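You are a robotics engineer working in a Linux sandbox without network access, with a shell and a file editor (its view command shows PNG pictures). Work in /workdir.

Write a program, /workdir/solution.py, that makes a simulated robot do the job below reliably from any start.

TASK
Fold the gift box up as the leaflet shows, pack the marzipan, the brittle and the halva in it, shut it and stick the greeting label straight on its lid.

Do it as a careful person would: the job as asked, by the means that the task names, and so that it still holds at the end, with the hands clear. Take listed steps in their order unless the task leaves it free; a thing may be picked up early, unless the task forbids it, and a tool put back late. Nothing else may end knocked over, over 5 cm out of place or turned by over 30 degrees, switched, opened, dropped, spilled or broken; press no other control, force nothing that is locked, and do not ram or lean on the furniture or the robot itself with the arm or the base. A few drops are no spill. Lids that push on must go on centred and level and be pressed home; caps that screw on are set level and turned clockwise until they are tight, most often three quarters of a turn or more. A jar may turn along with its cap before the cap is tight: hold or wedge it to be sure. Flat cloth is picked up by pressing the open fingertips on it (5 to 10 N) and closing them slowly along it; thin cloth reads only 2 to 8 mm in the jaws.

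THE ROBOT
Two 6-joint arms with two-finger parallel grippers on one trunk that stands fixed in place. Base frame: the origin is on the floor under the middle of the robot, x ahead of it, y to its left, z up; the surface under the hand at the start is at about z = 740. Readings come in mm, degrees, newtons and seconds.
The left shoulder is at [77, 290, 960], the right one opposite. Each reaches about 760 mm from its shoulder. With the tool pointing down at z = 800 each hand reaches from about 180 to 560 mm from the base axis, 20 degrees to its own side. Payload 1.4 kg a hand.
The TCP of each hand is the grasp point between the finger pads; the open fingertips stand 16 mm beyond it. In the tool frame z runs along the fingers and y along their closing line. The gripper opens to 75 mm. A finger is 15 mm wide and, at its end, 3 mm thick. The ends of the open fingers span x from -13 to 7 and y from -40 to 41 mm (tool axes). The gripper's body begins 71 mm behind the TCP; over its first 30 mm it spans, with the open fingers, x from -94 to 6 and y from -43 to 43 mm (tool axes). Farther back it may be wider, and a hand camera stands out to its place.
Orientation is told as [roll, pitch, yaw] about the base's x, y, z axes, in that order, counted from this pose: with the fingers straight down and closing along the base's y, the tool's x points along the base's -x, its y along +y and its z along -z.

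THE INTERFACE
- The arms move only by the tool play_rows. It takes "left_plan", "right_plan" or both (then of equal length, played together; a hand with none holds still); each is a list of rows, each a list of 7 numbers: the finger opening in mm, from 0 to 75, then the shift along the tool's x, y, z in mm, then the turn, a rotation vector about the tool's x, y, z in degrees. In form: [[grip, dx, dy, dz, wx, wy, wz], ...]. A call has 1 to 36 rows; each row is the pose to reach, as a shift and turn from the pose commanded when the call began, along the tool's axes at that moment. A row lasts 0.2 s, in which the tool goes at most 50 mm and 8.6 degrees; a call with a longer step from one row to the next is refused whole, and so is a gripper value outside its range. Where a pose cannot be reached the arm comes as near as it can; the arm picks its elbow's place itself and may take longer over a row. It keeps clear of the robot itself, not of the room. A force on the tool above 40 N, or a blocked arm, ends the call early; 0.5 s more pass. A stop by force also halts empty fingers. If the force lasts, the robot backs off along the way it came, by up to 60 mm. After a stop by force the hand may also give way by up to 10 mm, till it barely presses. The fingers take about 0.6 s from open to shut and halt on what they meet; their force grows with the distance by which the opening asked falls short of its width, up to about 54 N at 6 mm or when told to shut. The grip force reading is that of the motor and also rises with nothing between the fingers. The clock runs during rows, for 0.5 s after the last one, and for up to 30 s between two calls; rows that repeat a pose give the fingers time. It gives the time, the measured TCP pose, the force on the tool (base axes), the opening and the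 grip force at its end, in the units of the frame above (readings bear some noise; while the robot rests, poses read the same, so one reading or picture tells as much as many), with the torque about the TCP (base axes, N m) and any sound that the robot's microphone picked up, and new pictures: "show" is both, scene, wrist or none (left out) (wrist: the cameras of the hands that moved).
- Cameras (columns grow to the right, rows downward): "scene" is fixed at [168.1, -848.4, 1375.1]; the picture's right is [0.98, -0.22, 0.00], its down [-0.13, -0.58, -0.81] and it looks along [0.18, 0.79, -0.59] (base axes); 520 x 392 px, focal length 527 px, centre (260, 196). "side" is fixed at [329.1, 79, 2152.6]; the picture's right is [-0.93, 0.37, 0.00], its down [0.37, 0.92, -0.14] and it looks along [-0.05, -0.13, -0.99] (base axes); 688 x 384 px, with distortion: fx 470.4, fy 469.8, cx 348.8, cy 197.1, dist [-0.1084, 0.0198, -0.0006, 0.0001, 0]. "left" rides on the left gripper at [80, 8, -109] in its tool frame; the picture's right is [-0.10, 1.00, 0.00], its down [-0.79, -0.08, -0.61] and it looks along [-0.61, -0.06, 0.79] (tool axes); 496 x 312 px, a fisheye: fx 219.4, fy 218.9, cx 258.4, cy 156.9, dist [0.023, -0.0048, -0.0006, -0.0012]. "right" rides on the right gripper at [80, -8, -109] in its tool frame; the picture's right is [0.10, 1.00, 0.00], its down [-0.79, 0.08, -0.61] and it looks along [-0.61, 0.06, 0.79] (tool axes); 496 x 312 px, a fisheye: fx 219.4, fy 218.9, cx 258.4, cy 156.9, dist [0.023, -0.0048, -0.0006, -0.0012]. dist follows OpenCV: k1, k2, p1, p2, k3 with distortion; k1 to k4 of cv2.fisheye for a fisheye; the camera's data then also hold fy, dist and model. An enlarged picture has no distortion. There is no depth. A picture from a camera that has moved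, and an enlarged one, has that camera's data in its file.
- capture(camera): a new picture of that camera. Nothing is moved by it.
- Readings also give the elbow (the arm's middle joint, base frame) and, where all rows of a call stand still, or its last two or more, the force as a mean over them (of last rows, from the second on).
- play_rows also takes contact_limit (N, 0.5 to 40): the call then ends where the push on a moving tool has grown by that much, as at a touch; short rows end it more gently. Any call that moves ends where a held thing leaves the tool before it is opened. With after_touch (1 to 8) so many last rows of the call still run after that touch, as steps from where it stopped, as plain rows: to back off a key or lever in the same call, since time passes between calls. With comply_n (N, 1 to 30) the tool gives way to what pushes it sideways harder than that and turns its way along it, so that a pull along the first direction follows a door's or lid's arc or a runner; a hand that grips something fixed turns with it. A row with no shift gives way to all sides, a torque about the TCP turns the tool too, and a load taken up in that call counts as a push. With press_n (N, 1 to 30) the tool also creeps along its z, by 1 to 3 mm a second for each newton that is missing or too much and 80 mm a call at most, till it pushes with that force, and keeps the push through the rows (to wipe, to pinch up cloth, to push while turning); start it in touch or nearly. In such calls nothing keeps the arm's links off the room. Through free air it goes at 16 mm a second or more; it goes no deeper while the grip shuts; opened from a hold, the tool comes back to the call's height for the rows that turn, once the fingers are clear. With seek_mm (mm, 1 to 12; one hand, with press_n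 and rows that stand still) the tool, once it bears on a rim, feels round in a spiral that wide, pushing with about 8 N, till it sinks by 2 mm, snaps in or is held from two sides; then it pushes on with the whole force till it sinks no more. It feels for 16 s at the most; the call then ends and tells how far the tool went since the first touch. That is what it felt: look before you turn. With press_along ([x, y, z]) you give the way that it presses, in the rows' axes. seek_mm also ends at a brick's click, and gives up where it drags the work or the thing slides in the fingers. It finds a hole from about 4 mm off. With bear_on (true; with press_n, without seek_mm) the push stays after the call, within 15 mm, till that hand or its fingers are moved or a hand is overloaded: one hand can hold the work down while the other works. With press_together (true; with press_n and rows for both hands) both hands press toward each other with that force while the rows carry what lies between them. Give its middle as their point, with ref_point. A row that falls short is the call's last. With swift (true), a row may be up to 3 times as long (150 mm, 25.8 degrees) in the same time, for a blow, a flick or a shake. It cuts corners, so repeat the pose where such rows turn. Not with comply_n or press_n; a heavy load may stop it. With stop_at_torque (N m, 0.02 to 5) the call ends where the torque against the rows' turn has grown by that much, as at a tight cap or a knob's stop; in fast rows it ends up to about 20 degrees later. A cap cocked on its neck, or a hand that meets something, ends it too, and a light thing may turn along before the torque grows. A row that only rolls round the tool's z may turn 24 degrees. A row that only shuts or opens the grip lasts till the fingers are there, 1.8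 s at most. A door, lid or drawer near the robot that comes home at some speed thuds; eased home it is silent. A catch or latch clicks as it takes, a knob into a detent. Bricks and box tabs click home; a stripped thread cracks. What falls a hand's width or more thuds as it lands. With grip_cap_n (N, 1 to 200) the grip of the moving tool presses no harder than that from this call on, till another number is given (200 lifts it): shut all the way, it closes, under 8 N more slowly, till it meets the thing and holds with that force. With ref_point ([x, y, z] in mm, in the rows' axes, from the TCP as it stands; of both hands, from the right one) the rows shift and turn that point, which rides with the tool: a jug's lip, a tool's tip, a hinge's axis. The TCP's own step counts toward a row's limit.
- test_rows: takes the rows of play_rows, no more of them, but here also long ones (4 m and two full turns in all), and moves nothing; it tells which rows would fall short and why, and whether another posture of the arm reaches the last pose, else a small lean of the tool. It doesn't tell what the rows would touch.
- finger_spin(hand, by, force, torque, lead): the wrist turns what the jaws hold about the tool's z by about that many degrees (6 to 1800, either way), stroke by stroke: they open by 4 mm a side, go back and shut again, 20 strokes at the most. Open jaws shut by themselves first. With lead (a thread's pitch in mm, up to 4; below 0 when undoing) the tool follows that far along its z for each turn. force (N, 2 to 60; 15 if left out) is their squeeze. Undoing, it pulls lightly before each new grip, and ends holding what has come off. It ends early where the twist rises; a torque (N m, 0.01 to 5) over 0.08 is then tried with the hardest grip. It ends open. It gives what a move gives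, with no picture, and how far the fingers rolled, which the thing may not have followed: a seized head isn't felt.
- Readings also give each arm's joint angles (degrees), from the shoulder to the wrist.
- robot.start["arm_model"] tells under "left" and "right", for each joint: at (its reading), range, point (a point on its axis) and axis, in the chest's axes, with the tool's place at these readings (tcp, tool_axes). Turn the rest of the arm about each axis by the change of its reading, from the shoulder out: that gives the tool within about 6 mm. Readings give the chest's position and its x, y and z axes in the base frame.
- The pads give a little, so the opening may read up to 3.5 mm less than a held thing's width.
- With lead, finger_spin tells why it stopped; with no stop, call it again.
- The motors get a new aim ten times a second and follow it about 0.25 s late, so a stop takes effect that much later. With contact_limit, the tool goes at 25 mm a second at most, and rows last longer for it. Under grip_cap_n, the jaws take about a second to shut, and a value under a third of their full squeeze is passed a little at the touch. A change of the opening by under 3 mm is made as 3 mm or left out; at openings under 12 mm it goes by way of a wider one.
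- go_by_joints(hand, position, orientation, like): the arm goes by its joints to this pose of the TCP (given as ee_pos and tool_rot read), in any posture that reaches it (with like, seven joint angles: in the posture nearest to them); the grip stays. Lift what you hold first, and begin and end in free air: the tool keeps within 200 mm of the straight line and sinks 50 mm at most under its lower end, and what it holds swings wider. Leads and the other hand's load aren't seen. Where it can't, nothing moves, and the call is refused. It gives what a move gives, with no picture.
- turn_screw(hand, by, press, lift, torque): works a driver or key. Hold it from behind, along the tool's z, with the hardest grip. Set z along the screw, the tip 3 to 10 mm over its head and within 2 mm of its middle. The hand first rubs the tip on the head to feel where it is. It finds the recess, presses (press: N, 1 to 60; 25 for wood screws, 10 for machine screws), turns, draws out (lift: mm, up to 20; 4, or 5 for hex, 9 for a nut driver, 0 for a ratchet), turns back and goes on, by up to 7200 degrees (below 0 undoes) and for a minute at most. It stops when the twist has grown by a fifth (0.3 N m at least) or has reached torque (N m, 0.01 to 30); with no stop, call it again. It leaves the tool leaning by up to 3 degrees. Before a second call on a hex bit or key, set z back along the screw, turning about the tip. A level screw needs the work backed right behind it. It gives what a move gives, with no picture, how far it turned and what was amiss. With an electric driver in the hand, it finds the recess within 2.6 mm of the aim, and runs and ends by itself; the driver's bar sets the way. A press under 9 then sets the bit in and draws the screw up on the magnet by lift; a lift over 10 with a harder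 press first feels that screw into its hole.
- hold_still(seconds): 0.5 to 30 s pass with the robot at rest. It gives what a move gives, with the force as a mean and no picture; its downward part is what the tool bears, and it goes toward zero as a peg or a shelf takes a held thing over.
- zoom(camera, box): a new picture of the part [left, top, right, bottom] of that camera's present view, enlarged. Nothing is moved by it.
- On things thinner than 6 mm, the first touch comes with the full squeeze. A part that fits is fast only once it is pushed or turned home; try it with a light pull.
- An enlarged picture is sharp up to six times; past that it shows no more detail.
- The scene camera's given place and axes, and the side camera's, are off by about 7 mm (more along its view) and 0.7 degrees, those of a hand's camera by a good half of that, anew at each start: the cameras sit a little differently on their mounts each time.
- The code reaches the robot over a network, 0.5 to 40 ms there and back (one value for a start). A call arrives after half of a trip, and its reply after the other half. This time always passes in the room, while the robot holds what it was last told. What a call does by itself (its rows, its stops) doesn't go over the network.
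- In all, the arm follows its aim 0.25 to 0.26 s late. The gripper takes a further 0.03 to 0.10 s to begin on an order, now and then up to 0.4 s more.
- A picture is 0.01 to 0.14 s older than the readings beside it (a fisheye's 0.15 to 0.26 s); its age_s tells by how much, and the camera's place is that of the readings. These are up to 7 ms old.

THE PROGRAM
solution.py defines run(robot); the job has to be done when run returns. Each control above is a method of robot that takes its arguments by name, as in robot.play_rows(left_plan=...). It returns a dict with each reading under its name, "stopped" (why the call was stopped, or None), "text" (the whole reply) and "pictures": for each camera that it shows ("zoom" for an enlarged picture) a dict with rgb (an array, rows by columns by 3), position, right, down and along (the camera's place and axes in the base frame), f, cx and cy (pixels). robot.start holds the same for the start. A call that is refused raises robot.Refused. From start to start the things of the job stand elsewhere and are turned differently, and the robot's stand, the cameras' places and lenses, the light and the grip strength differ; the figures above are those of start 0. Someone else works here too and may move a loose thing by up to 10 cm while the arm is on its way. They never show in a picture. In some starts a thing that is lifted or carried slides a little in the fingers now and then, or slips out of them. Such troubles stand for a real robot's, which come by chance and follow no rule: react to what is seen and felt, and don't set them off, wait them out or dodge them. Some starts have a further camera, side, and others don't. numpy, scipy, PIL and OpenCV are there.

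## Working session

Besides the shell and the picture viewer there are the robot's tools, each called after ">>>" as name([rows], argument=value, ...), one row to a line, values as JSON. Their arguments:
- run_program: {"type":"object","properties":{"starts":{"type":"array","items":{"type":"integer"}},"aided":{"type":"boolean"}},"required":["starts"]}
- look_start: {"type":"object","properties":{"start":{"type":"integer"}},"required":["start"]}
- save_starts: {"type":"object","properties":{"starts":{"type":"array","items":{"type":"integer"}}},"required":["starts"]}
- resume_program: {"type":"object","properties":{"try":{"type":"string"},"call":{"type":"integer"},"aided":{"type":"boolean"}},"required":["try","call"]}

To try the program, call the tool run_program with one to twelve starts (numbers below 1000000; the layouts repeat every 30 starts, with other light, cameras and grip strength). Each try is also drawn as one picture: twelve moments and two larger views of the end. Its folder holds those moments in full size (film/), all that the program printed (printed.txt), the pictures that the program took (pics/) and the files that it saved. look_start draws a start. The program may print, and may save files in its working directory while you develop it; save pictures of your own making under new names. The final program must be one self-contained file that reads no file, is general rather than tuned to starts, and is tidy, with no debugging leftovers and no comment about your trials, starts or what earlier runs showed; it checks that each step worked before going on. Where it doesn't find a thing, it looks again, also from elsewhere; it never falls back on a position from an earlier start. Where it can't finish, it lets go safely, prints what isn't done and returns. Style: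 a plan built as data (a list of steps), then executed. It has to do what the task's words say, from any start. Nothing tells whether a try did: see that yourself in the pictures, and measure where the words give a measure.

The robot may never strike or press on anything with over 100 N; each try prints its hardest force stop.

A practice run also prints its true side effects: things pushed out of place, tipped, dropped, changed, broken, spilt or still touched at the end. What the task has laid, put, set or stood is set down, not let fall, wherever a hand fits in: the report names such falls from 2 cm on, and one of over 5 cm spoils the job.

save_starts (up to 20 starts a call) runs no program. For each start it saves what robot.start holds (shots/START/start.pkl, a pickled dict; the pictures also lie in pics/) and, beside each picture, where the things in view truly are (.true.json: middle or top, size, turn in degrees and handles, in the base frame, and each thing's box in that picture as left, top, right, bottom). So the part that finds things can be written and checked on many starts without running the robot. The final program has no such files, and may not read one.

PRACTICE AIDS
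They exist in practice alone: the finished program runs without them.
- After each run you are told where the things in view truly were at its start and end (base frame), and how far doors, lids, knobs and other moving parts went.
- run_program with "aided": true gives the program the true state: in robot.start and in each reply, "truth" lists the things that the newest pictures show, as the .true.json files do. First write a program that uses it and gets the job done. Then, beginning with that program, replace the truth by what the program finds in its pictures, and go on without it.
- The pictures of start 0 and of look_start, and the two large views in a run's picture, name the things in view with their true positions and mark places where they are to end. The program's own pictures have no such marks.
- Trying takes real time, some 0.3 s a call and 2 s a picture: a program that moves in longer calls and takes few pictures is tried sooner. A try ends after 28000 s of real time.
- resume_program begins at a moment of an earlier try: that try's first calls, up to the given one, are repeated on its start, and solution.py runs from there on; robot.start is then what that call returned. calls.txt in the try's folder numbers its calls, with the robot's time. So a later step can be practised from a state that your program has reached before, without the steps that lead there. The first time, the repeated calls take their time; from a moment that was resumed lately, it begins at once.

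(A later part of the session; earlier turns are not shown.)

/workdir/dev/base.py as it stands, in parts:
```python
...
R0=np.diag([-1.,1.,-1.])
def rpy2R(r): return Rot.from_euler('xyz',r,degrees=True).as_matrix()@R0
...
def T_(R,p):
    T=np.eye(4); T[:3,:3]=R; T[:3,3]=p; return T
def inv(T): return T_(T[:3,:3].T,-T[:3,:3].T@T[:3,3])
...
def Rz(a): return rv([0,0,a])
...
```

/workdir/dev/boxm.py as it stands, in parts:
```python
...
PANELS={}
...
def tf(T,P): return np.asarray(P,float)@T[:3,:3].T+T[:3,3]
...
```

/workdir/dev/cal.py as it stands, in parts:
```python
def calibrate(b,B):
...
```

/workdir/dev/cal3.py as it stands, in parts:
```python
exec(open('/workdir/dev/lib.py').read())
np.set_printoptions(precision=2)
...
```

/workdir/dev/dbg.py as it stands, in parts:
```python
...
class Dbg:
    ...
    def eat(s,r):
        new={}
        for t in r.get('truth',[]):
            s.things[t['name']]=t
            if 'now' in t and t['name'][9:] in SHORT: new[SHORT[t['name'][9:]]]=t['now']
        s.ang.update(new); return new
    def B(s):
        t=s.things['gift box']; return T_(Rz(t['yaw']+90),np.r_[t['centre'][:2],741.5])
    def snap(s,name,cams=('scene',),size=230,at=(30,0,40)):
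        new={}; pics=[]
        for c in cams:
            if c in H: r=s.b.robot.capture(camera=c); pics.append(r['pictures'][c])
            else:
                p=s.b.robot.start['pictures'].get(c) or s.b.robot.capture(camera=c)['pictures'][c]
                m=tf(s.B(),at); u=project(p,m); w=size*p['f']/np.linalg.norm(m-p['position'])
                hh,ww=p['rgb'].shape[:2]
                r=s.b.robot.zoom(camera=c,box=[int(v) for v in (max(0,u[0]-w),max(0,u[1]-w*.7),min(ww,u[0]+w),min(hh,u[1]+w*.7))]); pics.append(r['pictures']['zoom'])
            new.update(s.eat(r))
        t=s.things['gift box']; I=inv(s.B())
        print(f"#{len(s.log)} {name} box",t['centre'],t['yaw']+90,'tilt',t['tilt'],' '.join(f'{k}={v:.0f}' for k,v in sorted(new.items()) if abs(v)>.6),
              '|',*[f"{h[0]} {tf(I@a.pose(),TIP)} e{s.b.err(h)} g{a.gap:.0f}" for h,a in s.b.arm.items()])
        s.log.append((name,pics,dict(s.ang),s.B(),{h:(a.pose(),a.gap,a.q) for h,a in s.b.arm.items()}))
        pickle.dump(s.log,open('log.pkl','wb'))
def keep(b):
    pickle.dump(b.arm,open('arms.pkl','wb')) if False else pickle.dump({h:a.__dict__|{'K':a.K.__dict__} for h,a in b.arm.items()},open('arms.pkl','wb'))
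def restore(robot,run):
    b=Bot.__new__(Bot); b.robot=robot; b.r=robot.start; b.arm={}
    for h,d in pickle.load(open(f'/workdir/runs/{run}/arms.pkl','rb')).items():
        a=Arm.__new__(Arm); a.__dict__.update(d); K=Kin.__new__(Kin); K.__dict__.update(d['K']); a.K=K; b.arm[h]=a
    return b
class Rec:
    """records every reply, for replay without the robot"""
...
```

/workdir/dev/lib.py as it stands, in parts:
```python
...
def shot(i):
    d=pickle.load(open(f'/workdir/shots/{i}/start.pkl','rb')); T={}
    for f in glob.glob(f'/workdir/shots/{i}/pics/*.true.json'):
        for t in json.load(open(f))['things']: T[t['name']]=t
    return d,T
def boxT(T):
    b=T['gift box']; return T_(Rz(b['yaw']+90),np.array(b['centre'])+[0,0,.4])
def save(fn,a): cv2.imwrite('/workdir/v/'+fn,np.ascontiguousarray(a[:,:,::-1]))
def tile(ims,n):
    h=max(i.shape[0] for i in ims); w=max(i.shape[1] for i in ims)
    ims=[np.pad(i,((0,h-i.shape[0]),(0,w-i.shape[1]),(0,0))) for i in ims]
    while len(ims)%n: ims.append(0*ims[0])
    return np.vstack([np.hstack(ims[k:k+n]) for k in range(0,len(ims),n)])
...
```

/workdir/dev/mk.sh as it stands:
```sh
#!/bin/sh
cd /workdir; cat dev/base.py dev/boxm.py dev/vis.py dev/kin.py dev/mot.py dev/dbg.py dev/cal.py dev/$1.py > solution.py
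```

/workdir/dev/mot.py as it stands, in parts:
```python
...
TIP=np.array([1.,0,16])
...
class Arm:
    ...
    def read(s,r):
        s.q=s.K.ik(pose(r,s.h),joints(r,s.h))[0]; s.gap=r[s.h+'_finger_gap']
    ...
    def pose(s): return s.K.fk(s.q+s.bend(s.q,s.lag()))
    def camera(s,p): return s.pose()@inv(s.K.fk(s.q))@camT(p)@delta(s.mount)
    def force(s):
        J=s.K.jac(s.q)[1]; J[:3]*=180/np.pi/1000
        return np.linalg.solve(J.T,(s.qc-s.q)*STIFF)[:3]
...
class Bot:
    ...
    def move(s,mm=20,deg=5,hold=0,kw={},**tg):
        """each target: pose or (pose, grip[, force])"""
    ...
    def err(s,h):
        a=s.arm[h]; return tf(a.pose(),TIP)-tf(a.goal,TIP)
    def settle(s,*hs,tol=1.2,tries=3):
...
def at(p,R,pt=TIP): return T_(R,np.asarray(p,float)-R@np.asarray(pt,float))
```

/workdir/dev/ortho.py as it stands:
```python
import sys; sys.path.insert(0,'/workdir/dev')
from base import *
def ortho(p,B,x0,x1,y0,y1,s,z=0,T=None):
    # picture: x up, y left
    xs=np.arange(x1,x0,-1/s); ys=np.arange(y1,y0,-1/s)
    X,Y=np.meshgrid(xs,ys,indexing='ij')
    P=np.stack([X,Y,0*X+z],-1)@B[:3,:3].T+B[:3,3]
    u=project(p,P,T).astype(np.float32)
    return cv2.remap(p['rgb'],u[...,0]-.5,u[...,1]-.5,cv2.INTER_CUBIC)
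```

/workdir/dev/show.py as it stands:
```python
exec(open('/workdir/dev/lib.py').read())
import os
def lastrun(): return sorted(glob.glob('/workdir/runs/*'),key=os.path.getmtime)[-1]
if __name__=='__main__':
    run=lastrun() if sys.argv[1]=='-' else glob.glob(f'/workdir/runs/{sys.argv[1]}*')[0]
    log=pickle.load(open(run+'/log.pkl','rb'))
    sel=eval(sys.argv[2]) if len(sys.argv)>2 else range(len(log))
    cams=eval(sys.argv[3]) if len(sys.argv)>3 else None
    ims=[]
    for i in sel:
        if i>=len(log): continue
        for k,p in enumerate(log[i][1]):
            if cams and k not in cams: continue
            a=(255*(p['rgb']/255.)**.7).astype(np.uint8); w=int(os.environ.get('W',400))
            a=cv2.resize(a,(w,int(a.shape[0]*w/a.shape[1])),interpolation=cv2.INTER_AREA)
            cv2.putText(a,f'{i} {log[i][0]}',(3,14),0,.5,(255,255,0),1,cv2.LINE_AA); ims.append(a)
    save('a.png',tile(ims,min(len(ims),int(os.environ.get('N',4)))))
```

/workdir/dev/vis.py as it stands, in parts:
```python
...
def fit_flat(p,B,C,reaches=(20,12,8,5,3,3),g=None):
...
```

>>> resume_program(try="011_start28", call=8, aided=true)

```text
start 28: the program ran to its end; ended at 49 s after 46 calls; force stops 0; side effects: eid box is still touched; picture: runs/012_start28/film.png
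truly, at the start (base frame, mm): gift box middle [329.0, 10.0, 741.0], turned -86.0 degrees; marzipan middle [450.0, 361.0, 757.0], turned -63.0 degrees; gift box inside top [333.0, 10.0, 743.0], turned -86.0 degrees; brittle middle [520.0, 404.0, 756.0], turned -59.0 degrees; halva middle [590.0, 446.0, 757.0], turned -55.0 degrees; greeting label middle [449.0, -299.0, 815.0], turned -61.0 degrees; gift box front wall middle [237.0, 4.0, 741.0], turned to -0.0 degrees (shut 90.0, open 0.0); gift box right front ear middle [246.0, -118.0, 741.0], turned to -0.0 degrees (shut 90.0, open 0.0); gift box right outer wall middle [338.0, -120.0, 741.0], turned to 0.0 degrees (shut 90.0, open 0.0); gift box right wall top middle [341.0, -154.0, 741.0], turned to 0.0 degrees (shut 90.0, open 0.0); gift box right inner wall middle [343.0, -189.0, 741.0], turned to 0.0 degrees (shut 90.0, open 0.0); gift box back wall middle [422.0, 16.0, 741.0], turned to -0.0 degrees (shut 90.0, open 0.0); gift box right back ear middle [429.0, -106.0, 741.0], turned to 0.0 degrees (shut 90.0, open 0.0); gift box left front ear middle [229.0, 126.0, 741.0], turned to -0.0 degrees (shut 90.0, open 0.0); gift box left outer wall middle [320.0, 140.0, 741.0], turned to 0.0 degrees (shut 90.0, open 0.0); gift box left wall top middle [318.0, 174.0, 741.0], turned to 0.0 degrees (shut 90.0, open 0.0)
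truly, at the end (base frame, mm): gift box middle [330.0, 8.0, 741.0], turned -86.0 degrees; marzipan middle [450.0, 361.0, 757.0], turned -63.0 degrees; gift box inside top [334.0, 8.0, 743.0], turned -86.0 degrees; brittle middle [520.0, 404.0, 756.0], turned -59.0 degrees; halva middle [590.0, 446.0, 757.0], turned -55.0 degrees; greeting label middle [449.0, -299.0, 815.0], turned -61.0 degrees; gift box back wall middle [423.0, 14.0, 741.0], turned to 0.0 degrees (shut 90.0, open 0.0); gift box front wall middle [237.0, 1.0, 742.0], turned to 0.1 degrees (shut 90.0, open 0.0); gift box right outer wall middle [339.0, -122.0, 742.0], turned to 0.0 degrees (shut 90.0, open 0.0); gift box right back ear middle [430.0, -108.0, 742.0], turned to 0.0 degrees (shut 90.0, open 0.0); gift box right front ear middle [247.0, -121.0, 742.0], turned to 0.0 degrees (shut 90.0, open 0.0); gift box right wall top middle [341.0, -157.0, 742.0], turned to -0.0 degrees (shut 90.0, open 0.0); gift box left outer wall middle [321.0, 138.0, 742.0], turned to 0.0 degrees (shut 90.0, open 0.0); gift box left inner wall middle [316.0, 206.0, 742.0], turned to -0.0 degrees (shut 90.0, open 0.0); gift box left back ear middle [413.0, 136.0, 742.0], turned to 0.0 degrees (shut 90.0, open 0.0); gift box left front ear middle [230.0, 124.0, 742.0], turned to 0.0 degrees (shut 90.0, open 0.0)
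truly, parts that move: gift box front wall turns from 90 (shut) to 0 (open) degrees: -0 at the start, -0 to 0.1 on the way, 0.1 at the end; gift box right front ear turns from 90 (shut) to 0 (open) degrees: -0 at the start, -0 to -0 on the way, 0 at the end; gift box right outer wall turns from 90 (shut) to 0 (open) degrees: 0 at the start, 0 to 0 on the way, 0 at the end; gift box right wall top turns from 90 (shut) to 0 (open) degrees: 0 at the start, 0 to 0 on the way, -0 at the end; gift box right inner wall turns from 90 (shut) to 0 (open) degrees: 0 at the start, 0 to 0 on the way, 0 at the end; gift box back wall turns from 90 (shut) to 0 (open) degrees: -0 at the start, -0 to -0 on the way, 0 at the end; gift box right back ear turns from 90 (shut) to 0 (open) degrees: 0 at the start, 0 to 0 on the way, 0 at the end; gift box left front ear turns from 90 (shut) to 0 (open) degrees: -0 at the start, -0 to -0 on the way, 0 at the end
#0 down box [329.0, 10.0, 741.0] 4.0 tilt 0  | l [ -8.2 218.2  13.5] e[-7.7 -8.7  2.3] g29 r [  1.1 -18.3   1.2] e[ 1.   1.8 -0.3] g0
#1 in box [330.0, 8.0, 741.0] 4.0 tilt 0  | l [ -0.  213.6  14. ] e[ 1.3 -5.7  2.9] g30 r [  0.2 -17.8   1.3] e[ 1.   0.2 -0.2] g0
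#2 up box [330.0, 8.0, 741.0] 4.0 tilt 0  | l [  1.4 212.9  14.9] e[ 2.6 -5.5 -3.5] g30 r [  0.2 -17.9   1.3] e[ 1.   0.1 -0.2] g0
#3 up box [330.0, 8.0, 741.0] 4.0 tilt 0  | l [  1.3 205.2  29.1] e[  3.  -12.1  -0.7] g30 r [  0.  -17.8   1.3] e[ 0.9  0.2 -0.2] g0
#4 up box [330.0, 8.0, 741.0] 4.0 tilt 0  | l [  3.2 204.7  45. ] e[ 4.7 -9.3 -0.3] g30 r [  0.  -17.8   1.3] e[ 0.9  0.2 -0.2] g0
#5 up box [330.0, 8.0, 741.0] 4.0 tilt 0  | l [  6.3 195.6  74.8] e[ 7.6 -5.2 -1.9] g30 r [  0.  -17.8   1.3] e[ 0.9  0.2 -0.2] g0
#6 up box [330.0, 8.0, 741.0] 4.0 tilt 0  | l [  6.4 174.5 107.6] e[ 7.1  2.7 -3.7] g30 r [ -0.6 -16.8   1.1] e[ 0.2  1.1 -0.4] g0
#7 up box [330.0, 8.0, 741.0] 4.0 tilt 0  | l [  9.  142.4 126.7] e[ 9.2  9.8 -7.2] g30 r [ -0.6 -16.8   1.1] e[ 0.2  1.2 -0.4] g0
#8 up box [330.0, 8.0, 741.0] 4.0 tilt 0  | l [  6.8 104.7 130.7] e[  6.6  16.4 -10.9] g30 r [ -0.6 -16.8   1.1] e[ 0.2  1.2 -0.4] g0
#9 off box [330.0, 8.0, 741.0] 4.0 tilt 0  | l [  3.  196.8 156. ] e[ 3.4  6.7 -5.7] g30 r [ -0.6 -16.8   1.1] e[ 0.2  1.2 -0.4] g0
```

```bash
cd /workdir && W=480 N=4 python3 dev/show.py - '[0,1,2,3]'
```

```text
(no output)
```

View /workdir/v/a.png

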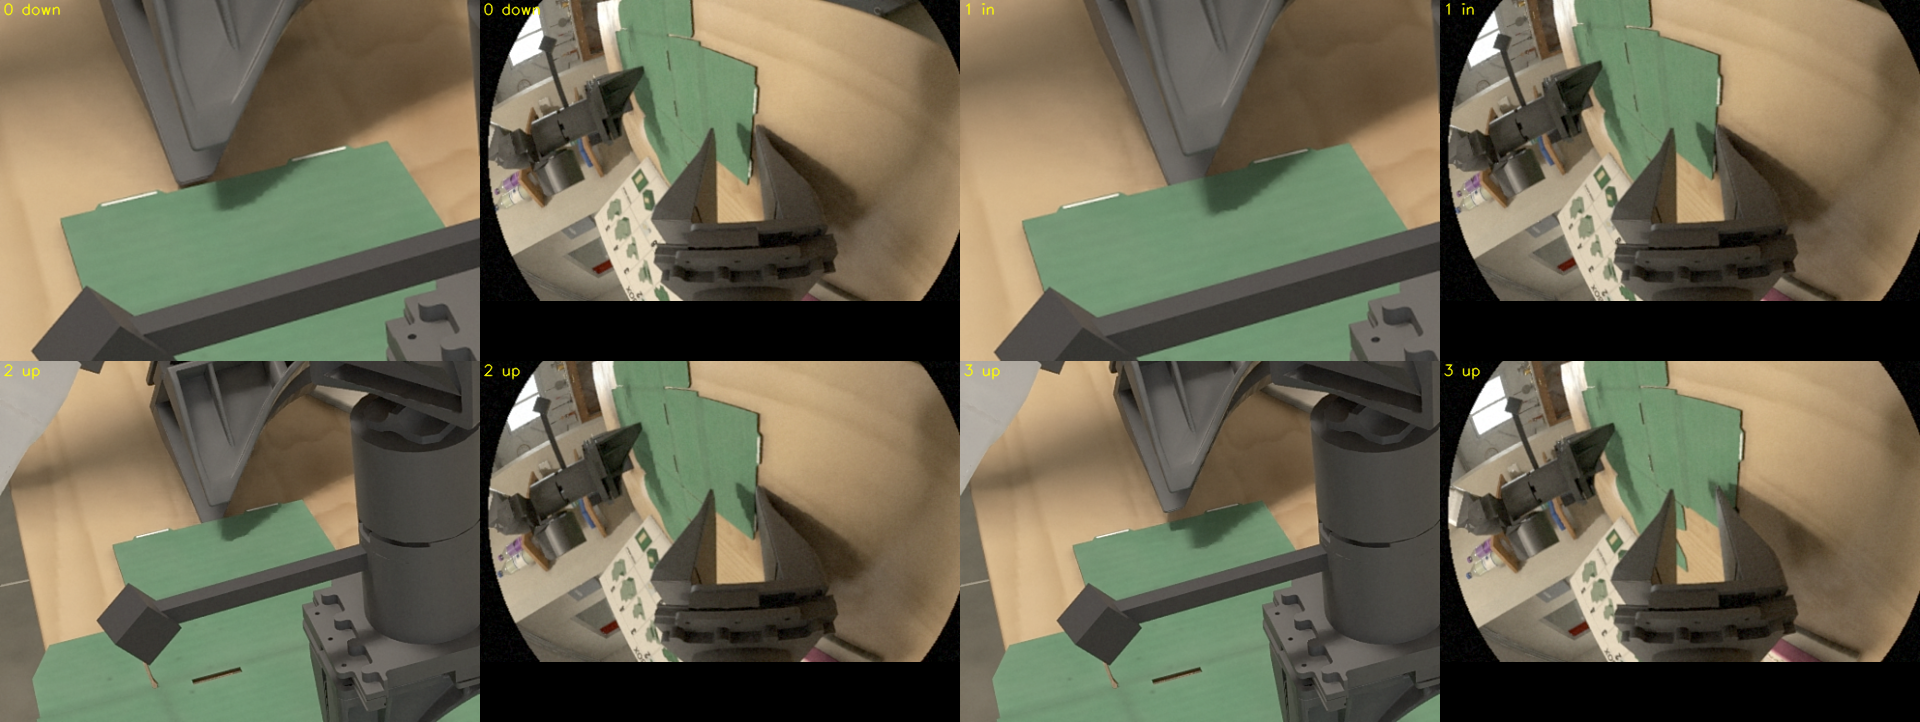

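```bash
cd /workdir && cat > dev/e8.py <<'EOF'
def run(robot):
    robot=Rec(robot); b=restore(robot,'011_start28'); d=Dbg(b); d.eat(robot.capture(camera='scene')); B=d.B()
    def P(p,rpy,pt=TIP): return B@at(p,rpy2R(rpy),pt)
    def W(f): return B[:3,:3]@f
    def seen(h,pt):
        a=b.arm[h]; p=d.log[-1][1][-1]; C=fit_flat(p,B,a.camera(p),(12,8,5,3,2,2))[0]
        T=C@inv(a.camera(p))@a.pose(); print('   seen',tf(inv(B)@T,pt),'kin',tf(inv(B)@a.pose(),pt),'F',a.force())
    b.move(left=(P([0,20,40],[0,0,0]),0)); b.settle('left')
    b.move(left=[P([0,20,1.5],[0,0,0]),(P([0,20,1.5],[0,0,0]),0,[0,0,-12])],mm=10)
    lo=[1,-15,16]
    for th in (5,20,65):
        o=[th,0,0]
        b.move(right=(P([0,-245,30],o,lo),30)); b.settle('right')
        b.move(right=[P([0,-240,-0.5],o,lo),(P([0,-240,-0.5],o,lo),30,[0,0,-3])],mm=8,hold=2)
        d.snap('down',('scene','right'),at=(0,-200,20),size=80); seen('right',lo)
        b.move(right=[(P([0,-229,-0.5],o,lo),30,[0,0,-3]),(P([0,-229,-0.5],o,lo),30,W([0,4,-2]))],mm=4,hold=2)
        d.snap('in',('scene','right'),at=(0,-200,20),size=80); seen('right',lo)
        for a in (3,8,15):
            c,s=np.cos(np.radians(a)),np.sin(np.radians(a))
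            b.move(right=[(P([0,-98.35-130*c,130*s],o,lo),30,W([0,4*c,-4*s]))],mm=3)
            d.snap('up',('scene','right'),at=(0,-200,20),size=80)
        b.move(right=[(P([0,-250,50],o,lo),30)],mm=10)
        d.snap('off',('scene','right'),at=(0,-150,40),size=130); B=d.B()
    keep(b)
EOF
dev/mk.sh e8
```

```text
(no output)
```

>>> resume_program(try="011_start28", call=8, aided=true)

```text
start 28: the program ran to its end; ended at 69 s after 89 calls; force stops 2, the hardest at 46 N; side effects: eid box is still touched; picture: runs/013_start28/film.png
truly, at the start (base frame, mm): gift box middle [329.0, 10.0, 741.0], turned -86.0 degrees; marzipan middle [450.0, 361.0, 757.0], turned -63.0 degrees; gift box inside top [333.0, 10.0, 743.0], turned -86.0 degrees; brittle middle [520.0, 404.0, 756.0], turned -59.0 degrees; halva middle [590.0, 446.0, 757.0], turned -55.0 degrees; greeting label middle [449.0, -299.0, 815.0], turned -61.0 degrees; gift box front wall middle [237.0, 4.0, 741.0], turned to -0.0 degrees (shut 90.0, open 0.0); gift box right front ear middle [246.0, -118.0, 741.0], turned to -0.0 degrees (shut 90.0, open 0.0); gift box right outer wall middle [338.0, -120.0, 741.0], turned to 0.0 degrees (shut 90.0, open 0.0); gift box right wall top middle [341.0, -154.0, 741.0], turned to 0.0 degrees (shut 90.0, open 0.0); gift box right inner wall middle [343.0, -189.0, 741.0], turned to 0.0 degrees (shut 90.0, open 0.0); gift box back wall middle [422.0, 16.0, 741.0], turned to -0.0 degrees (shut 90.0, open 0.0); gift box right back ear middle [429.0, -106.0, 741.0], turned to 0.0 degrees (shut 90.0, open 0.0); gift box left front ear middle [229.0, 126.0, 741.0], turned to -0.0 degrees (shut 90.0, open 0.0); gift box left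 outer wall middle [320.0, 140.0, 741.0], turned to 0.0 degrees (shut 90.0, open 0.0); gift box left wall top middle [318.0, 174.0, 741.0], turned to 0.0 degrees (shut 90.0, open 0.0)
truly, at the end (base frame, mm): gift box middle [329.0, 10.0, 741.0], turned -86.0 degrees; marzipan middle [450.0, 361.0, 757.0], turned -63.0 degrees; gift box inside top [333.0, 10.0, 743.0], turned -86.0 degrees; brittle middle [520.0, 404.0, 756.0], turned -59.0 degrees; halva middle [590.0, 446.0, 757.0], turned -55.0 degrees; greeting label middle [449.0, -298.0, 815.0], turned -61.0 degrees; gift box back wall middle [422.0, 16.0, 741.0], turned to 0.0 degrees (shut 90.0, open 0.0); gift box front wall middle [237.0, 4.0, 741.0], turned to 0.0 degrees (shut 90.0, open 0.0); gift box left outer wall middle [320.0, 140.0, 741.0], turned to 0.0 degrees (shut 90.0, open 0.0); gift box left back ear middle [412.0, 138.0, 742.0], turned to 0.0 degrees (shut 90.0, open 0.0); gift box left wall top middle [318.0, 174.0, 742.0], turned to -0.0 degrees (shut 90.0, open 0.0); gift box left front ear middle [229.0, 126.0, 742.0], turned to 0.0 degrees (shut 90.0, open 0.0); gift box right outer wall middle [338.0, -120.0, 741.0], turned to 0.0 degrees (shut 90.0, open 0.0); gift box right inner wall middle [343.0, -189.0, 741.0], turned to 0.0 degrees (shut 90.0, open 0.0); gift box right back ear middle [429.0, -106.0, 742.0], turned to 0.0 degrees (shut 90.0, open 0.0); gift box right wall top middle [341.0, -154.0, 741.0], turned to -0.0 degrees (shut 90.0, open 0.0)
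truly, parts that move: gift box front wall turns from 90 (shut) to 0 (open) degrees: -0 at the start, -0 to -0 on the way, 0 at the end; gift box right front ear turns from 90 (shut) to 0 (open) degrees: -0 at the start, -0 to -0 on the way, 0 at the end; gift box right outer wall turns from 90 (shut) to 0 (open) degrees: 0 at the start, 0 to 0 on the way, 0 at the end; gift box right wall top turns from 90 (shut) to 0 (open) degrees: 0 at the start, 0 to 0 on the way, -0 at the end; gift box right inner wall turns from 90 (shut) to 0 (open) degrees: 0 at the start, 0 to 0 on the way, 0 at the end; gift box back wall turns from 90 (shut) to 0 (open) degrees: -0 at the start, -0 to -0 on the way, 0 at the end; gift box right back ear turns from 90 (shut) to 0 (open) degrees: 0 at the start, 0 to 0 on the way, 0 at the end; gift box left front ear turns from 90 (shut) to 0 (open) degrees: -0 at the start, -0 to -0 on the way, 0 at the end
40.3   15.3] F [ 10.7   9.3 -16.1]
#2 up box [329.0, 10.0, 741.0] 4.0 tilt 0  | l [13.4 17.   6. ] e[13.6 -2.   4.5] g0 r [  -0. -206.   18.] e[-0.5  7.2  9.9] g30
#3 up box [329.0, 10.0, 741.0] 4.0 tilt 0  | l [13.4 16.9  6. ] e[13.6 -2.1  4.5] g0 r [   1.6 -194.9   20.2] e[ 0.4 17.3  0.8] g30
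#4 up box [329.0, 10.0, 741.0] 4.0 tilt 0  | l [13.4 16.9  6. ] e[13.6 -2.1  4.5] g0 r [   2.4 -190.6   34.6] e[ 1.1 18.5 -0.4] g30
#5 off box [329.0, 10.0, 741.0] 4.0 tilt 0  | l [13.4 17.   6. ] e[13.6 -2.   4.5] g0 r [   2.  -236.1   51.2] e[ 2.1 -0.9 -0.1] g30
#6 down box [329.0, 10.0, 741.0] 4.0 tilt 0  | l [13.4 17.   6. ] e[13.6 -2.   4.5] g0 r [   1.5 -231.4   30. ] e[ 1.9 -5.4 25.4] g29
   seen [   1.8 -244.5   28.3] kin [   1.3 -245.6   25.1] F [  1.7   5.1 -26.3]
#7 in box [329.0, 10.0, 741.0] 4.0 tilt 0  | l [13.4 17.   6. ] e[13.6 -2.   4.5] g0 r [   3.4 -227.4   30.2] e[  4.2 -12.2  25.5] g30
   seen [   2.7 -243.2   28.2] kin [   2.5 -241.6   25.5] F [  0.2  12.  -24.5]
#8 up box [329.0, 10.0, 741.0] 4.0 tilt 0  | l [13.3 17.   5.9] e[13.5 -2.   4.4] g0 r [   3.6 -227.1   31.6] e[  4.5 -12.7  19.6] g30
#9 up box [329.0, 10.0, 741.0] 4.0 tilt 0  | l [13.2 17.   6. ] e[13.4 -2.1  4.5] g0 r [   0.8 -194.7   37.9] e[-0.4 18.3 14.7] g30
#10 up box [329.0, 10.0, 741.0] 4.0 tilt 0  | l [13.2 17.   6. ] e[13.4 -2.   4.5] g0 r [   0.1 -194.7   42.1] e[-1.  15.   3.3] g30
#11 off box [329.0, 10.0, 741.0] 4.0 tilt 0  | l [13.2 17.   6. ] e[13.4 -2.   4.5] g0 r [   0.6 -236.5   54.7] e[ 0.6 -0.6 -0.4] g30
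#12 down box [329.0, 10.0, 741.0] 4.0 tilt 0  | l [13.  17.5  6. ] e[13.1 -1.6  4.5] g0 r [  22.7 -236.7  113.8] e[ 22.9  -1.5 100.7] g30
   seen [  22.3 -237.6  101.5] kin [  22.7 -240.3   99.2] F [-15.4  48.6 -34.8]
#13 in box [329.0, 10.0, 741.0] 4.0 tilt 0  | l [13.  17.5  6. ] e[13.1 -1.6  4.5] g0 r [  16.8 -220.6  126.6] e[ 16.6   3.2 113.5] g30
   seen [  15.4 -222.2  112.6] kin [  16.  -223.6  111.9] F [-33.1  72.3 -29.9]
#14 up box [329.0, 10.0, 741.0] 4.0 tilt 0  | l [13.  17.5  6. ] e[13.1 -1.6  4.5] g0 r [   9.  -218.3  139.2] e[  8.8   4.2 118.8] g30
#15 up box [329.0, 10.0, 741.0] 4.0 tilt 0  | l [13.  17.5  6. ] e[13.1 -1.6  4.5] g0 r [  11.  -218.3  149.1] e[ 10.8   3.2 117.4] g30
#16 up box [329.0, 10.0, 741.0] 4.0 tilt 0  | l [13.  17.5  6. ] e[13.1 -1.6  4.5] g0 r [  11.3 -218.8  151.9] e[ 11.3  -0.5 104.7] g30
#17 off box [329.0, 10.0, 741.0] 4.0 tilt 0  | l [13.  17.5  6. ] e[13.1 -1.6  4.5] g0 r [  12.8 -233.2  149.3] e[12.  11.3 85.7] g30
```

```bash
cd /workdir && head -8 runs/013_start28/printed.txt; W=480 N=4 python3 dev/show.py - '[0,1,6,12]'
```

```text
STOP stopped in row 4 (right hand): the force on the tool passed its limit at 40 N (the readings are from after the stop); the commanded pose is now the measured one
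#0 down box [329.0, 10.0, 741.0] 4.0 tilt 0  | l [13.5 17.   5.6] e[13.7 -2.   4.1] g0 r [  -3.1 -224.1   19.2] e[0. 0. 0.] g30
   seen [  -2.9 -239.    19. ] kin [  -3.4 -239.    17.5] F [-0.  0. -0.]
#1 in box [329.0, 10.0, 741.0] 4.0 tilt 0  | l [13.6 16.9  5.9] e[13.8 -2.2  4.4] g0 r [  -2.3 -225.3   15.7] e[ -1.5 -11.4  14.9] g31
   seen [  -2.8 -242.1   18.1] kin [  -3.  -240.3   15.3] F [ 10.7   9.3 -16.1]
#2 up box [329.0, 10.0, 741.0] 4.0 tilt 0  | l [13.4 17.   6. ] e[13.6 -2.   4.5] g0 r [  -0. -206.   18.] e[-0.5  7.2  9.9] g30
#3 up box [329.0, 10.0, 741.0] 4.0 tilt 0  | l [13.4 16.9  6. ] e[13.6 -2.1  4.5] g0 r [   1.6 -194.9   20.2] e[ 0.4 17.3  0.8] g30
#4 up box [329.0, 10.0, 741.0] 4.0 tilt 0  | l [13.4 16.9  6. ] e[13.6 -2.1  4.5] g0 r [   2.4 -190.6   34.6] e[ 1.1 18.5 -0.4] g30
```

View /workdir/v/a.png

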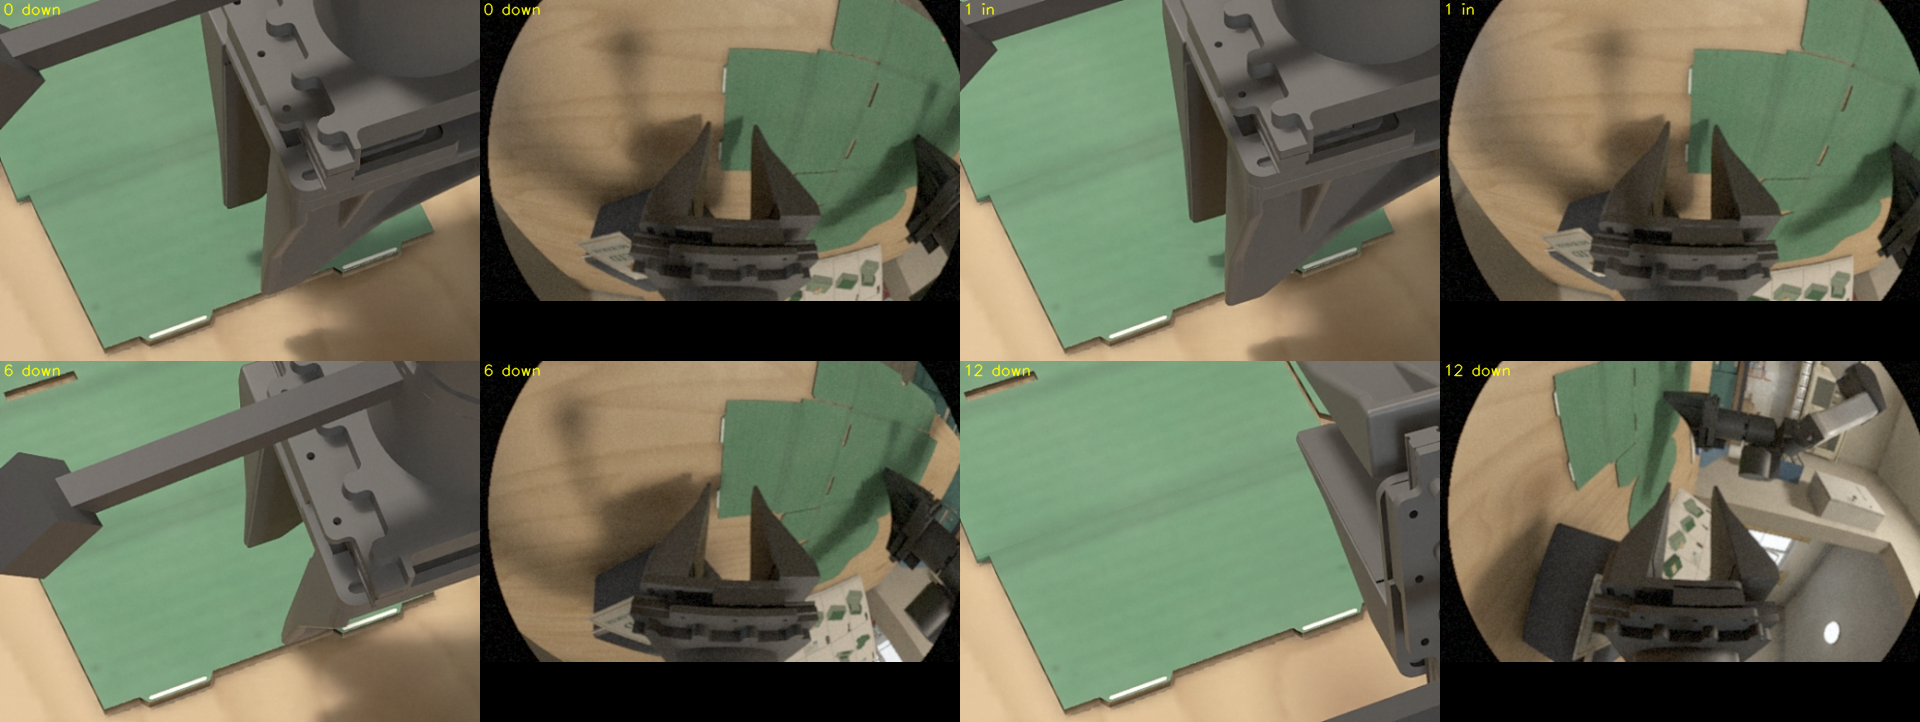

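```bash
cd /workdir && cat > /tmp/t.py <<'EOF'
exec(open('/workdir/dev/lib.py').read())
ims=[]
for i in range(30):
    d,T=shot(i); B=boxT(T)
    im=np.full((330,390,3),255,np.uint8)
    def px(P): P=np.asarray(P,float); return np.stack([195-P[...,1]/3,320-P[...,0]/2.999],-1).round().astype(np.int32)
    for n,q in PANELS.items(): cv2.fillPoly(im,[px(tf(B,np.c_[q['poly'],np.zeros(len(q['poly']))]))],(90,160,90) if n!='base' else (40,110,40))
    def rect(c,yaw,a,b,col):
        R=Rz(yaw); cv2.fillPoly(im,[px(np.array([[a,b,0],[a,-b,0],[-a,-b,0],[-a,b,0]])/2@R.T+np.r_[c[:2],0])],col)
    L=T['greeting label']; y=L['yaw']+90
    rect(np.array(L['centre'])+Rz(y)@[40,0,0],y,120,118,(50,50,50)); rect(L['centre'],y,85,60,(230,200,120))
    if 'sweets board' in T: s=T['sweets board']; rect(s['centre'],s['yaw'],s['size'][0],s['size'][1],(210,210,210))
    for n,c in (('marzipan',(240,120,160)),('brittle',(240,140,30)),('halva',(40,80,200))):
        if n in T: s=T[n]; rect(s['centre'],s['yaw'],s['size'][0],s['size'][1],c)
    for sy in (1,-1): cv2.circle(im,tuple(int(v) for v in px([60,sy*300])),5,(255,0,0),-1)
    cv2.putText(im,str(i),(3,20),0,.7,(0,0,0),2); im[-1]=0; im[:,-1]=0; ims.append(cv2.resize(im[60:],None,fx=.8,fy=.8,interpolation=cv2.INTER_AREA))
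    cv2.putText(ims[-1],str(i),(3,20),0,.7,(0,0,0),2)
save('a.png',tile(ims,6)); print(T['marzipan'],T['greeting label'])
EOF
python3 /tmp/t.py
```

```text
{'name': 'marzipan', 'centre': [554.0, 326.0, 757.0], 'size': [100.0, 32.0, 18.0], 'yaw': -114.0, 'tilt': 0, 'foot_top_z': [748.0, 766.0], 'box': [151, 173, 163, 188]} {'name': 'greeting label', 'centre': [573.0, -425.0, 815.0], 'size': [60.0, 85.0, 0.0], 'yaw': -109.0, 'tilt': 0, 'foot_top_z': [814.0, 816.0], 'box': [10, 179, 26, 199]}
```

View /workdir/v/a.png

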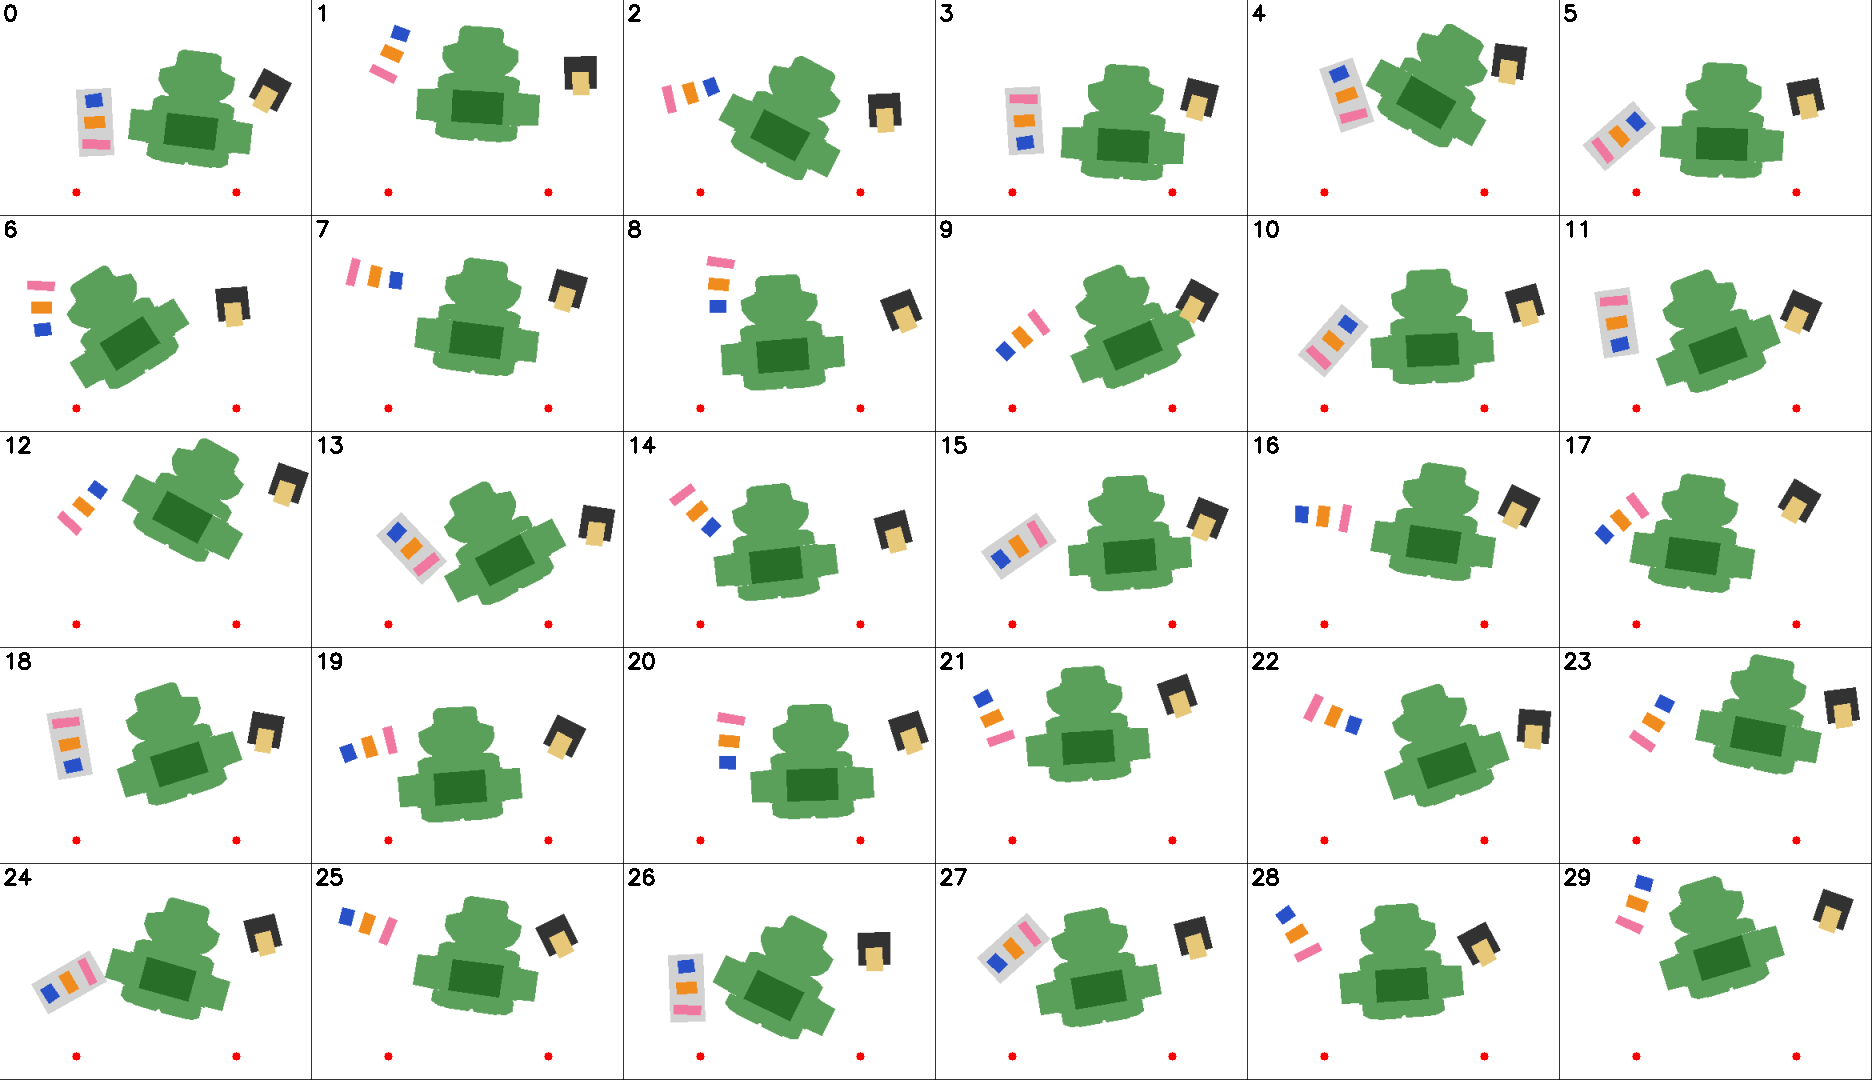

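```bash
cd /workdir && python3 - <<'EOF'
s=open('dev/e8.py').read()
s=s.replace("b=restore(robot,'011_start28'); d=Dbg(b); d.eat(robot.capture(camera='scene')); B=d.B()","b=Bot(robot); d=Dbg(b); B=d.B(); calibrate(b,B); b.move(mm=35,deg=7,left=T_(R0,[350,200,900]),right=T_(R0,[330,-200,900])); d.snap('cal'); keep(b)")
s=s.replace("\n    keep(b)\n","\n").replace("(5,20,65)","(8,25,65)")
open('dev/e8.py','w').write(s)
s=open('dev/dbg.py').read()
s=s.replace("""print(f"#{len(s.log)} {name} box",t['centre'],t['yaw']+90,'tilt',t['tilt'],""","""print(f"#{len(s.log)} {name}",*[int(v) for v in (*t['centre'],t['yaw']+90,t['tilt'])],""")
s=s.replace("""f"{h[0]} {tf(I@a.pose(),TIP)} e{s.b.err(h)} g{a.gap:.0f}" for h,a in s.b.arm.items()]""","""f"{h[0]} {ints(tf(I@a.pose(),TIP))} e{ints(s.b.err(h))} g{a.gap:.0f}" for h,a in s.b.arm.items() if not s.log or np.abs(a.q-s.log[-1][4][h][2]).max()>.2]""")
s="def ints(v): return ','.join(f'{x:.0f}' for x in v)\n"+s
open('dev/dbg.py','w').write(s)
EOF
dev/mk.sh e8
```

```text
(no output)
```

>>> run_program(starts=[7], aided=true)

```text
start 7: the program ran to its end; ended at 72 s after 79 calls; force stops 0; side effects: eid box is still touched; picture: runs/014_start7/film.png
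truly, at the start (base frame, mm): gift box middle [317.0, -31.0, 741.0], turned -97.0 degrees; marzipan middle [570.0, 432.0, 757.0], turned 165.0 degrees; gift box inside top [321.0, -31.0, 743.0], turned -97.0 degrees; brittle middle [555.0, 351.0, 756.0], turned 169.0 degrees; halva middle [539.0, 271.0, 757.0], turned 173.0 degrees; greeting label middle [469.0, -362.0, 815.0], turned -106.0 degrees; gift box front wall middle [225.0, -19.0, 741.0], turned to 0.0 degrees (shut 90.0, open 0.0); gift box right front ear middle [211.0, -140.0, 741.0], turned to -0.0 degrees (shut 90.0, open 0.0); gift box right outer wall middle [301.0, -160.0, 741.0], turned to 0.0 degrees (shut 90.0, open 0.0); gift box right wall top middle [296.0, -194.0, 741.0], turned to 0.0 degrees (shut 90.0, open 0.0); gift box back wall middle [410.0, -43.0, 741.0], turned to -0.0 degrees (shut 90.0, open 0.0); gift box right back ear middle [393.0, -164.0, 741.0], turned to 0.0 degrees (shut 90.0, open 0.0); gift box left front ear middle [242.0, 102.0, 741.0], turned to -0.0 degrees (shut 90.0, open 0.0); gift box right inner wall middle [292.0, -228.0, 741.0], turned to 0.0 degrees (shut 90.0, open 0.0); gift box left outer wall middle [334.0, 98.0, 741.0], turned to 0.0 degrees (shut 90.0, open 0.0); gift box left wall top middle [339.0, 133.0, 741.0], turned to 0.0 degrees (shut 90.0, open 0.0)
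truly, at the end (base frame, mm): gift box middle [318.0, -30.0, 741.0], turned -97.0 degrees; marzipan middle [570.0, 432.0, 757.0], turned 165.0 degrees; gift box inside top [322.0, -30.0, 743.0], turned -97.0 degrees; brittle middle [555.0, 351.0, 756.0], turned 169.0 degrees; halva middle [539.0, 271.0, 757.0], turned 173.0 degrees; greeting label middle [469.0, -362.0, 815.0], turned -106.0 degrees; gift box right inner wall middle [292.0, -227.0, 742.0], turned to 0.0 degrees (shut 90.0, open 0.0); gift box front wall middle [226.0, -18.0, 742.0], turned to 0.1 degrees (shut 90.0, open 0.0); gift box back wall middle [410.0, -42.0, 741.0], turned to 0.0 degrees (shut 90.0, open 0.0); gift box left outer wall middle [334.0, 99.0, 742.0], turned to 0.1 degrees (shut 90.0, open 0.0); gift box right wall top middle [297.0, -193.0, 742.0], turned to -0.0 degrees (shut 90.0, open 0.0); gift box left front ear middle [242.0, 103.0, 742.0], turned to 0.0 degrees (shut 90.0, open 0.0); gift box left back ear middle [424.0, 80.0, 742.0], turned to 0.0 degrees (shut 90.0, open 0.0); gift box left wall top middle [339.0, 134.0, 742.0], turned to -0.0 degrees (shut 90.0, open 0.0); gift box right outer wall middle [301.0, -159.0, 742.0], turned to 0.0 degrees (shut 90.0, open 0.0); gift box right front ear middle [211.0, -140.0, 742.0], turned to 0.0 degrees (shut 90.0, open 0.0)
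truly, parts that move: gift box front wall turns from 90 (shut) to 0 (open) degrees: 0 at the start, 0 to 0.1 on the way, 0.1 at the end; gift box right front ear turns from 90 (shut) to 0 (open) degrees: -0 at the start, -0 to -0 on the way, 0 at the end; gift box right outer wall turns from 90 (shut) to 0 (open) degrees: 0 at the start, 0 to 6.6 on the way, 0 at the end; gift box right wall top turns from 90 (shut) to 0 (open) degrees: 0 at the start, 0 to 5.8 on the way, -0 at the end; gift box back wall turns from 90 (shut) to 0 (open) degrees: -0 at the start, -0 to -0 on the way, 0 at the end; gift box right back ear turns from 90 (shut) to 0 (open) degrees: 0 at the start, 0 to 0 on the way, 0 at the end; gift box left front ear turns from 90 (shut) to 0 (open) degrees: -0 at the start, -0 to -0 on the way, 0 at the end; gift box right inner wall turns from 90 (shut) to 0 (open) degrees: 0 at the start, 0 to 5.3 on the way, 0 at the end
left [ 0.8 -2.3  2.1 -3.5  0.9  0.4 -0.9 -2.5 -4.1 -0.2  0.1  0.1] rms 2.2612027932903085 [0.8 3.1 2.2 2.4 9.1 2.8]
right [ 0.8 -0.6  0.5 -1.3  0.8  2.6  3.6  0.8  7.1 -0.1  0.2  0.1] rms 1.1608317620300512 [0.5 2.3 1.2 1.6 2.7 1.9]
#0 cal 317 -31 741 -7 0  | l 3,235,139 e-1,2,-4 g75 r 35,-170,141 e2,-4,-2 g75
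#1 down 317 -31 741 -7 0  | l 4,23,7 e4,3,5 g0 r -7,-218,1 e-7,8,-0 g30
   seen [  -5.9 -232.8   -2.6] kin [  -8.8 -232.8   -1.9] F [10.2 10.8 -8.1]
#2 in 317 -31 741 -7 0  | r -7,-216,1 e-7,-1,-1 g30
   seen [  -5.8 -232.6   -2.4] kin [  -8.  -230.4   -1.8] F [15.4 16.5 -4.8]
#3 up 317 -31 741 -7 0  | r -4,-209,2 e-3,5,-7 g30
#4 up 317 -31 741 -7 0 innerR=2 outerR=3 topR=2 | r -4,-208,14 e-3,4,-6 g30
#5 up 317 -31 741 -7 0 innerR=5 outerR=7 topR=6 | r -4,-206,29 e-3,4,-7 g30
#6 off 317 -31 741 -7 0  | r -0,-231,45 e0,4,-7 g30
#7 down 317 -31 741 -7 0  | r -10,-215,7 e-9,12,1 g30
   seen [  -9.9 -228.4   -0.2] kin [ -11.9 -228.1   -0.6] F [ 9.8  7.2 -2.5]
#8 in 317 -31 741 -7 0  | r -10,-213,7 e-10,3,1 g30
   seen [  -9.8 -227.7   -0. ] kin [ -12.  -226.4   -0.2] F [ 8.6 16.4  6. ]
#9 up 318 -30 741 -7 0  | r -8,-212,7 e-7,5,-6 g30
#10 up 318 -30 741 -7 0 innerR=2 outerR=2 topR=3 | r -8,-211,17 e-7,5,-7 g30
#11 up 318 -30 741 -7 0  | r -1,-199,38 e1,13,-2 g30
#12 off 318 -30 741 -7 0  | r -1,-235,48 e-0,2,-8 g30
#13 down 318 -30 741 -7 0  | r -3,-224,23 e-2,10,10 g30
   seen [  -2.7 -226.6   12.5] kin [  -4.4 -229.1    9. ] F [ 7.9  5.9 -1.5]
#14 in 318 -30 741 -7 0  | l 3,23,7 e4,4,5 g0 r 2,-220,15 e2,3,2 g30
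   seen [   4.  -225.1    1.8] kin [   1.4 -224.8    0.6] F [ 5.1 22.7 14.6]
#15 up 318 -30 741 -7 0  | r 3,-219,16 e4,2,-5 g30
#16 up 318 -30 741 -7 0  | r -2,-216,20 e-2,5,-11 g30
#17 up 318 -30 741 -7 0  | r -5,-207,41 e-4,11,-6 g30
#18 off 318 -30 741 -7 0  | r 3,-244,51 e2,-1,-13 g30
```

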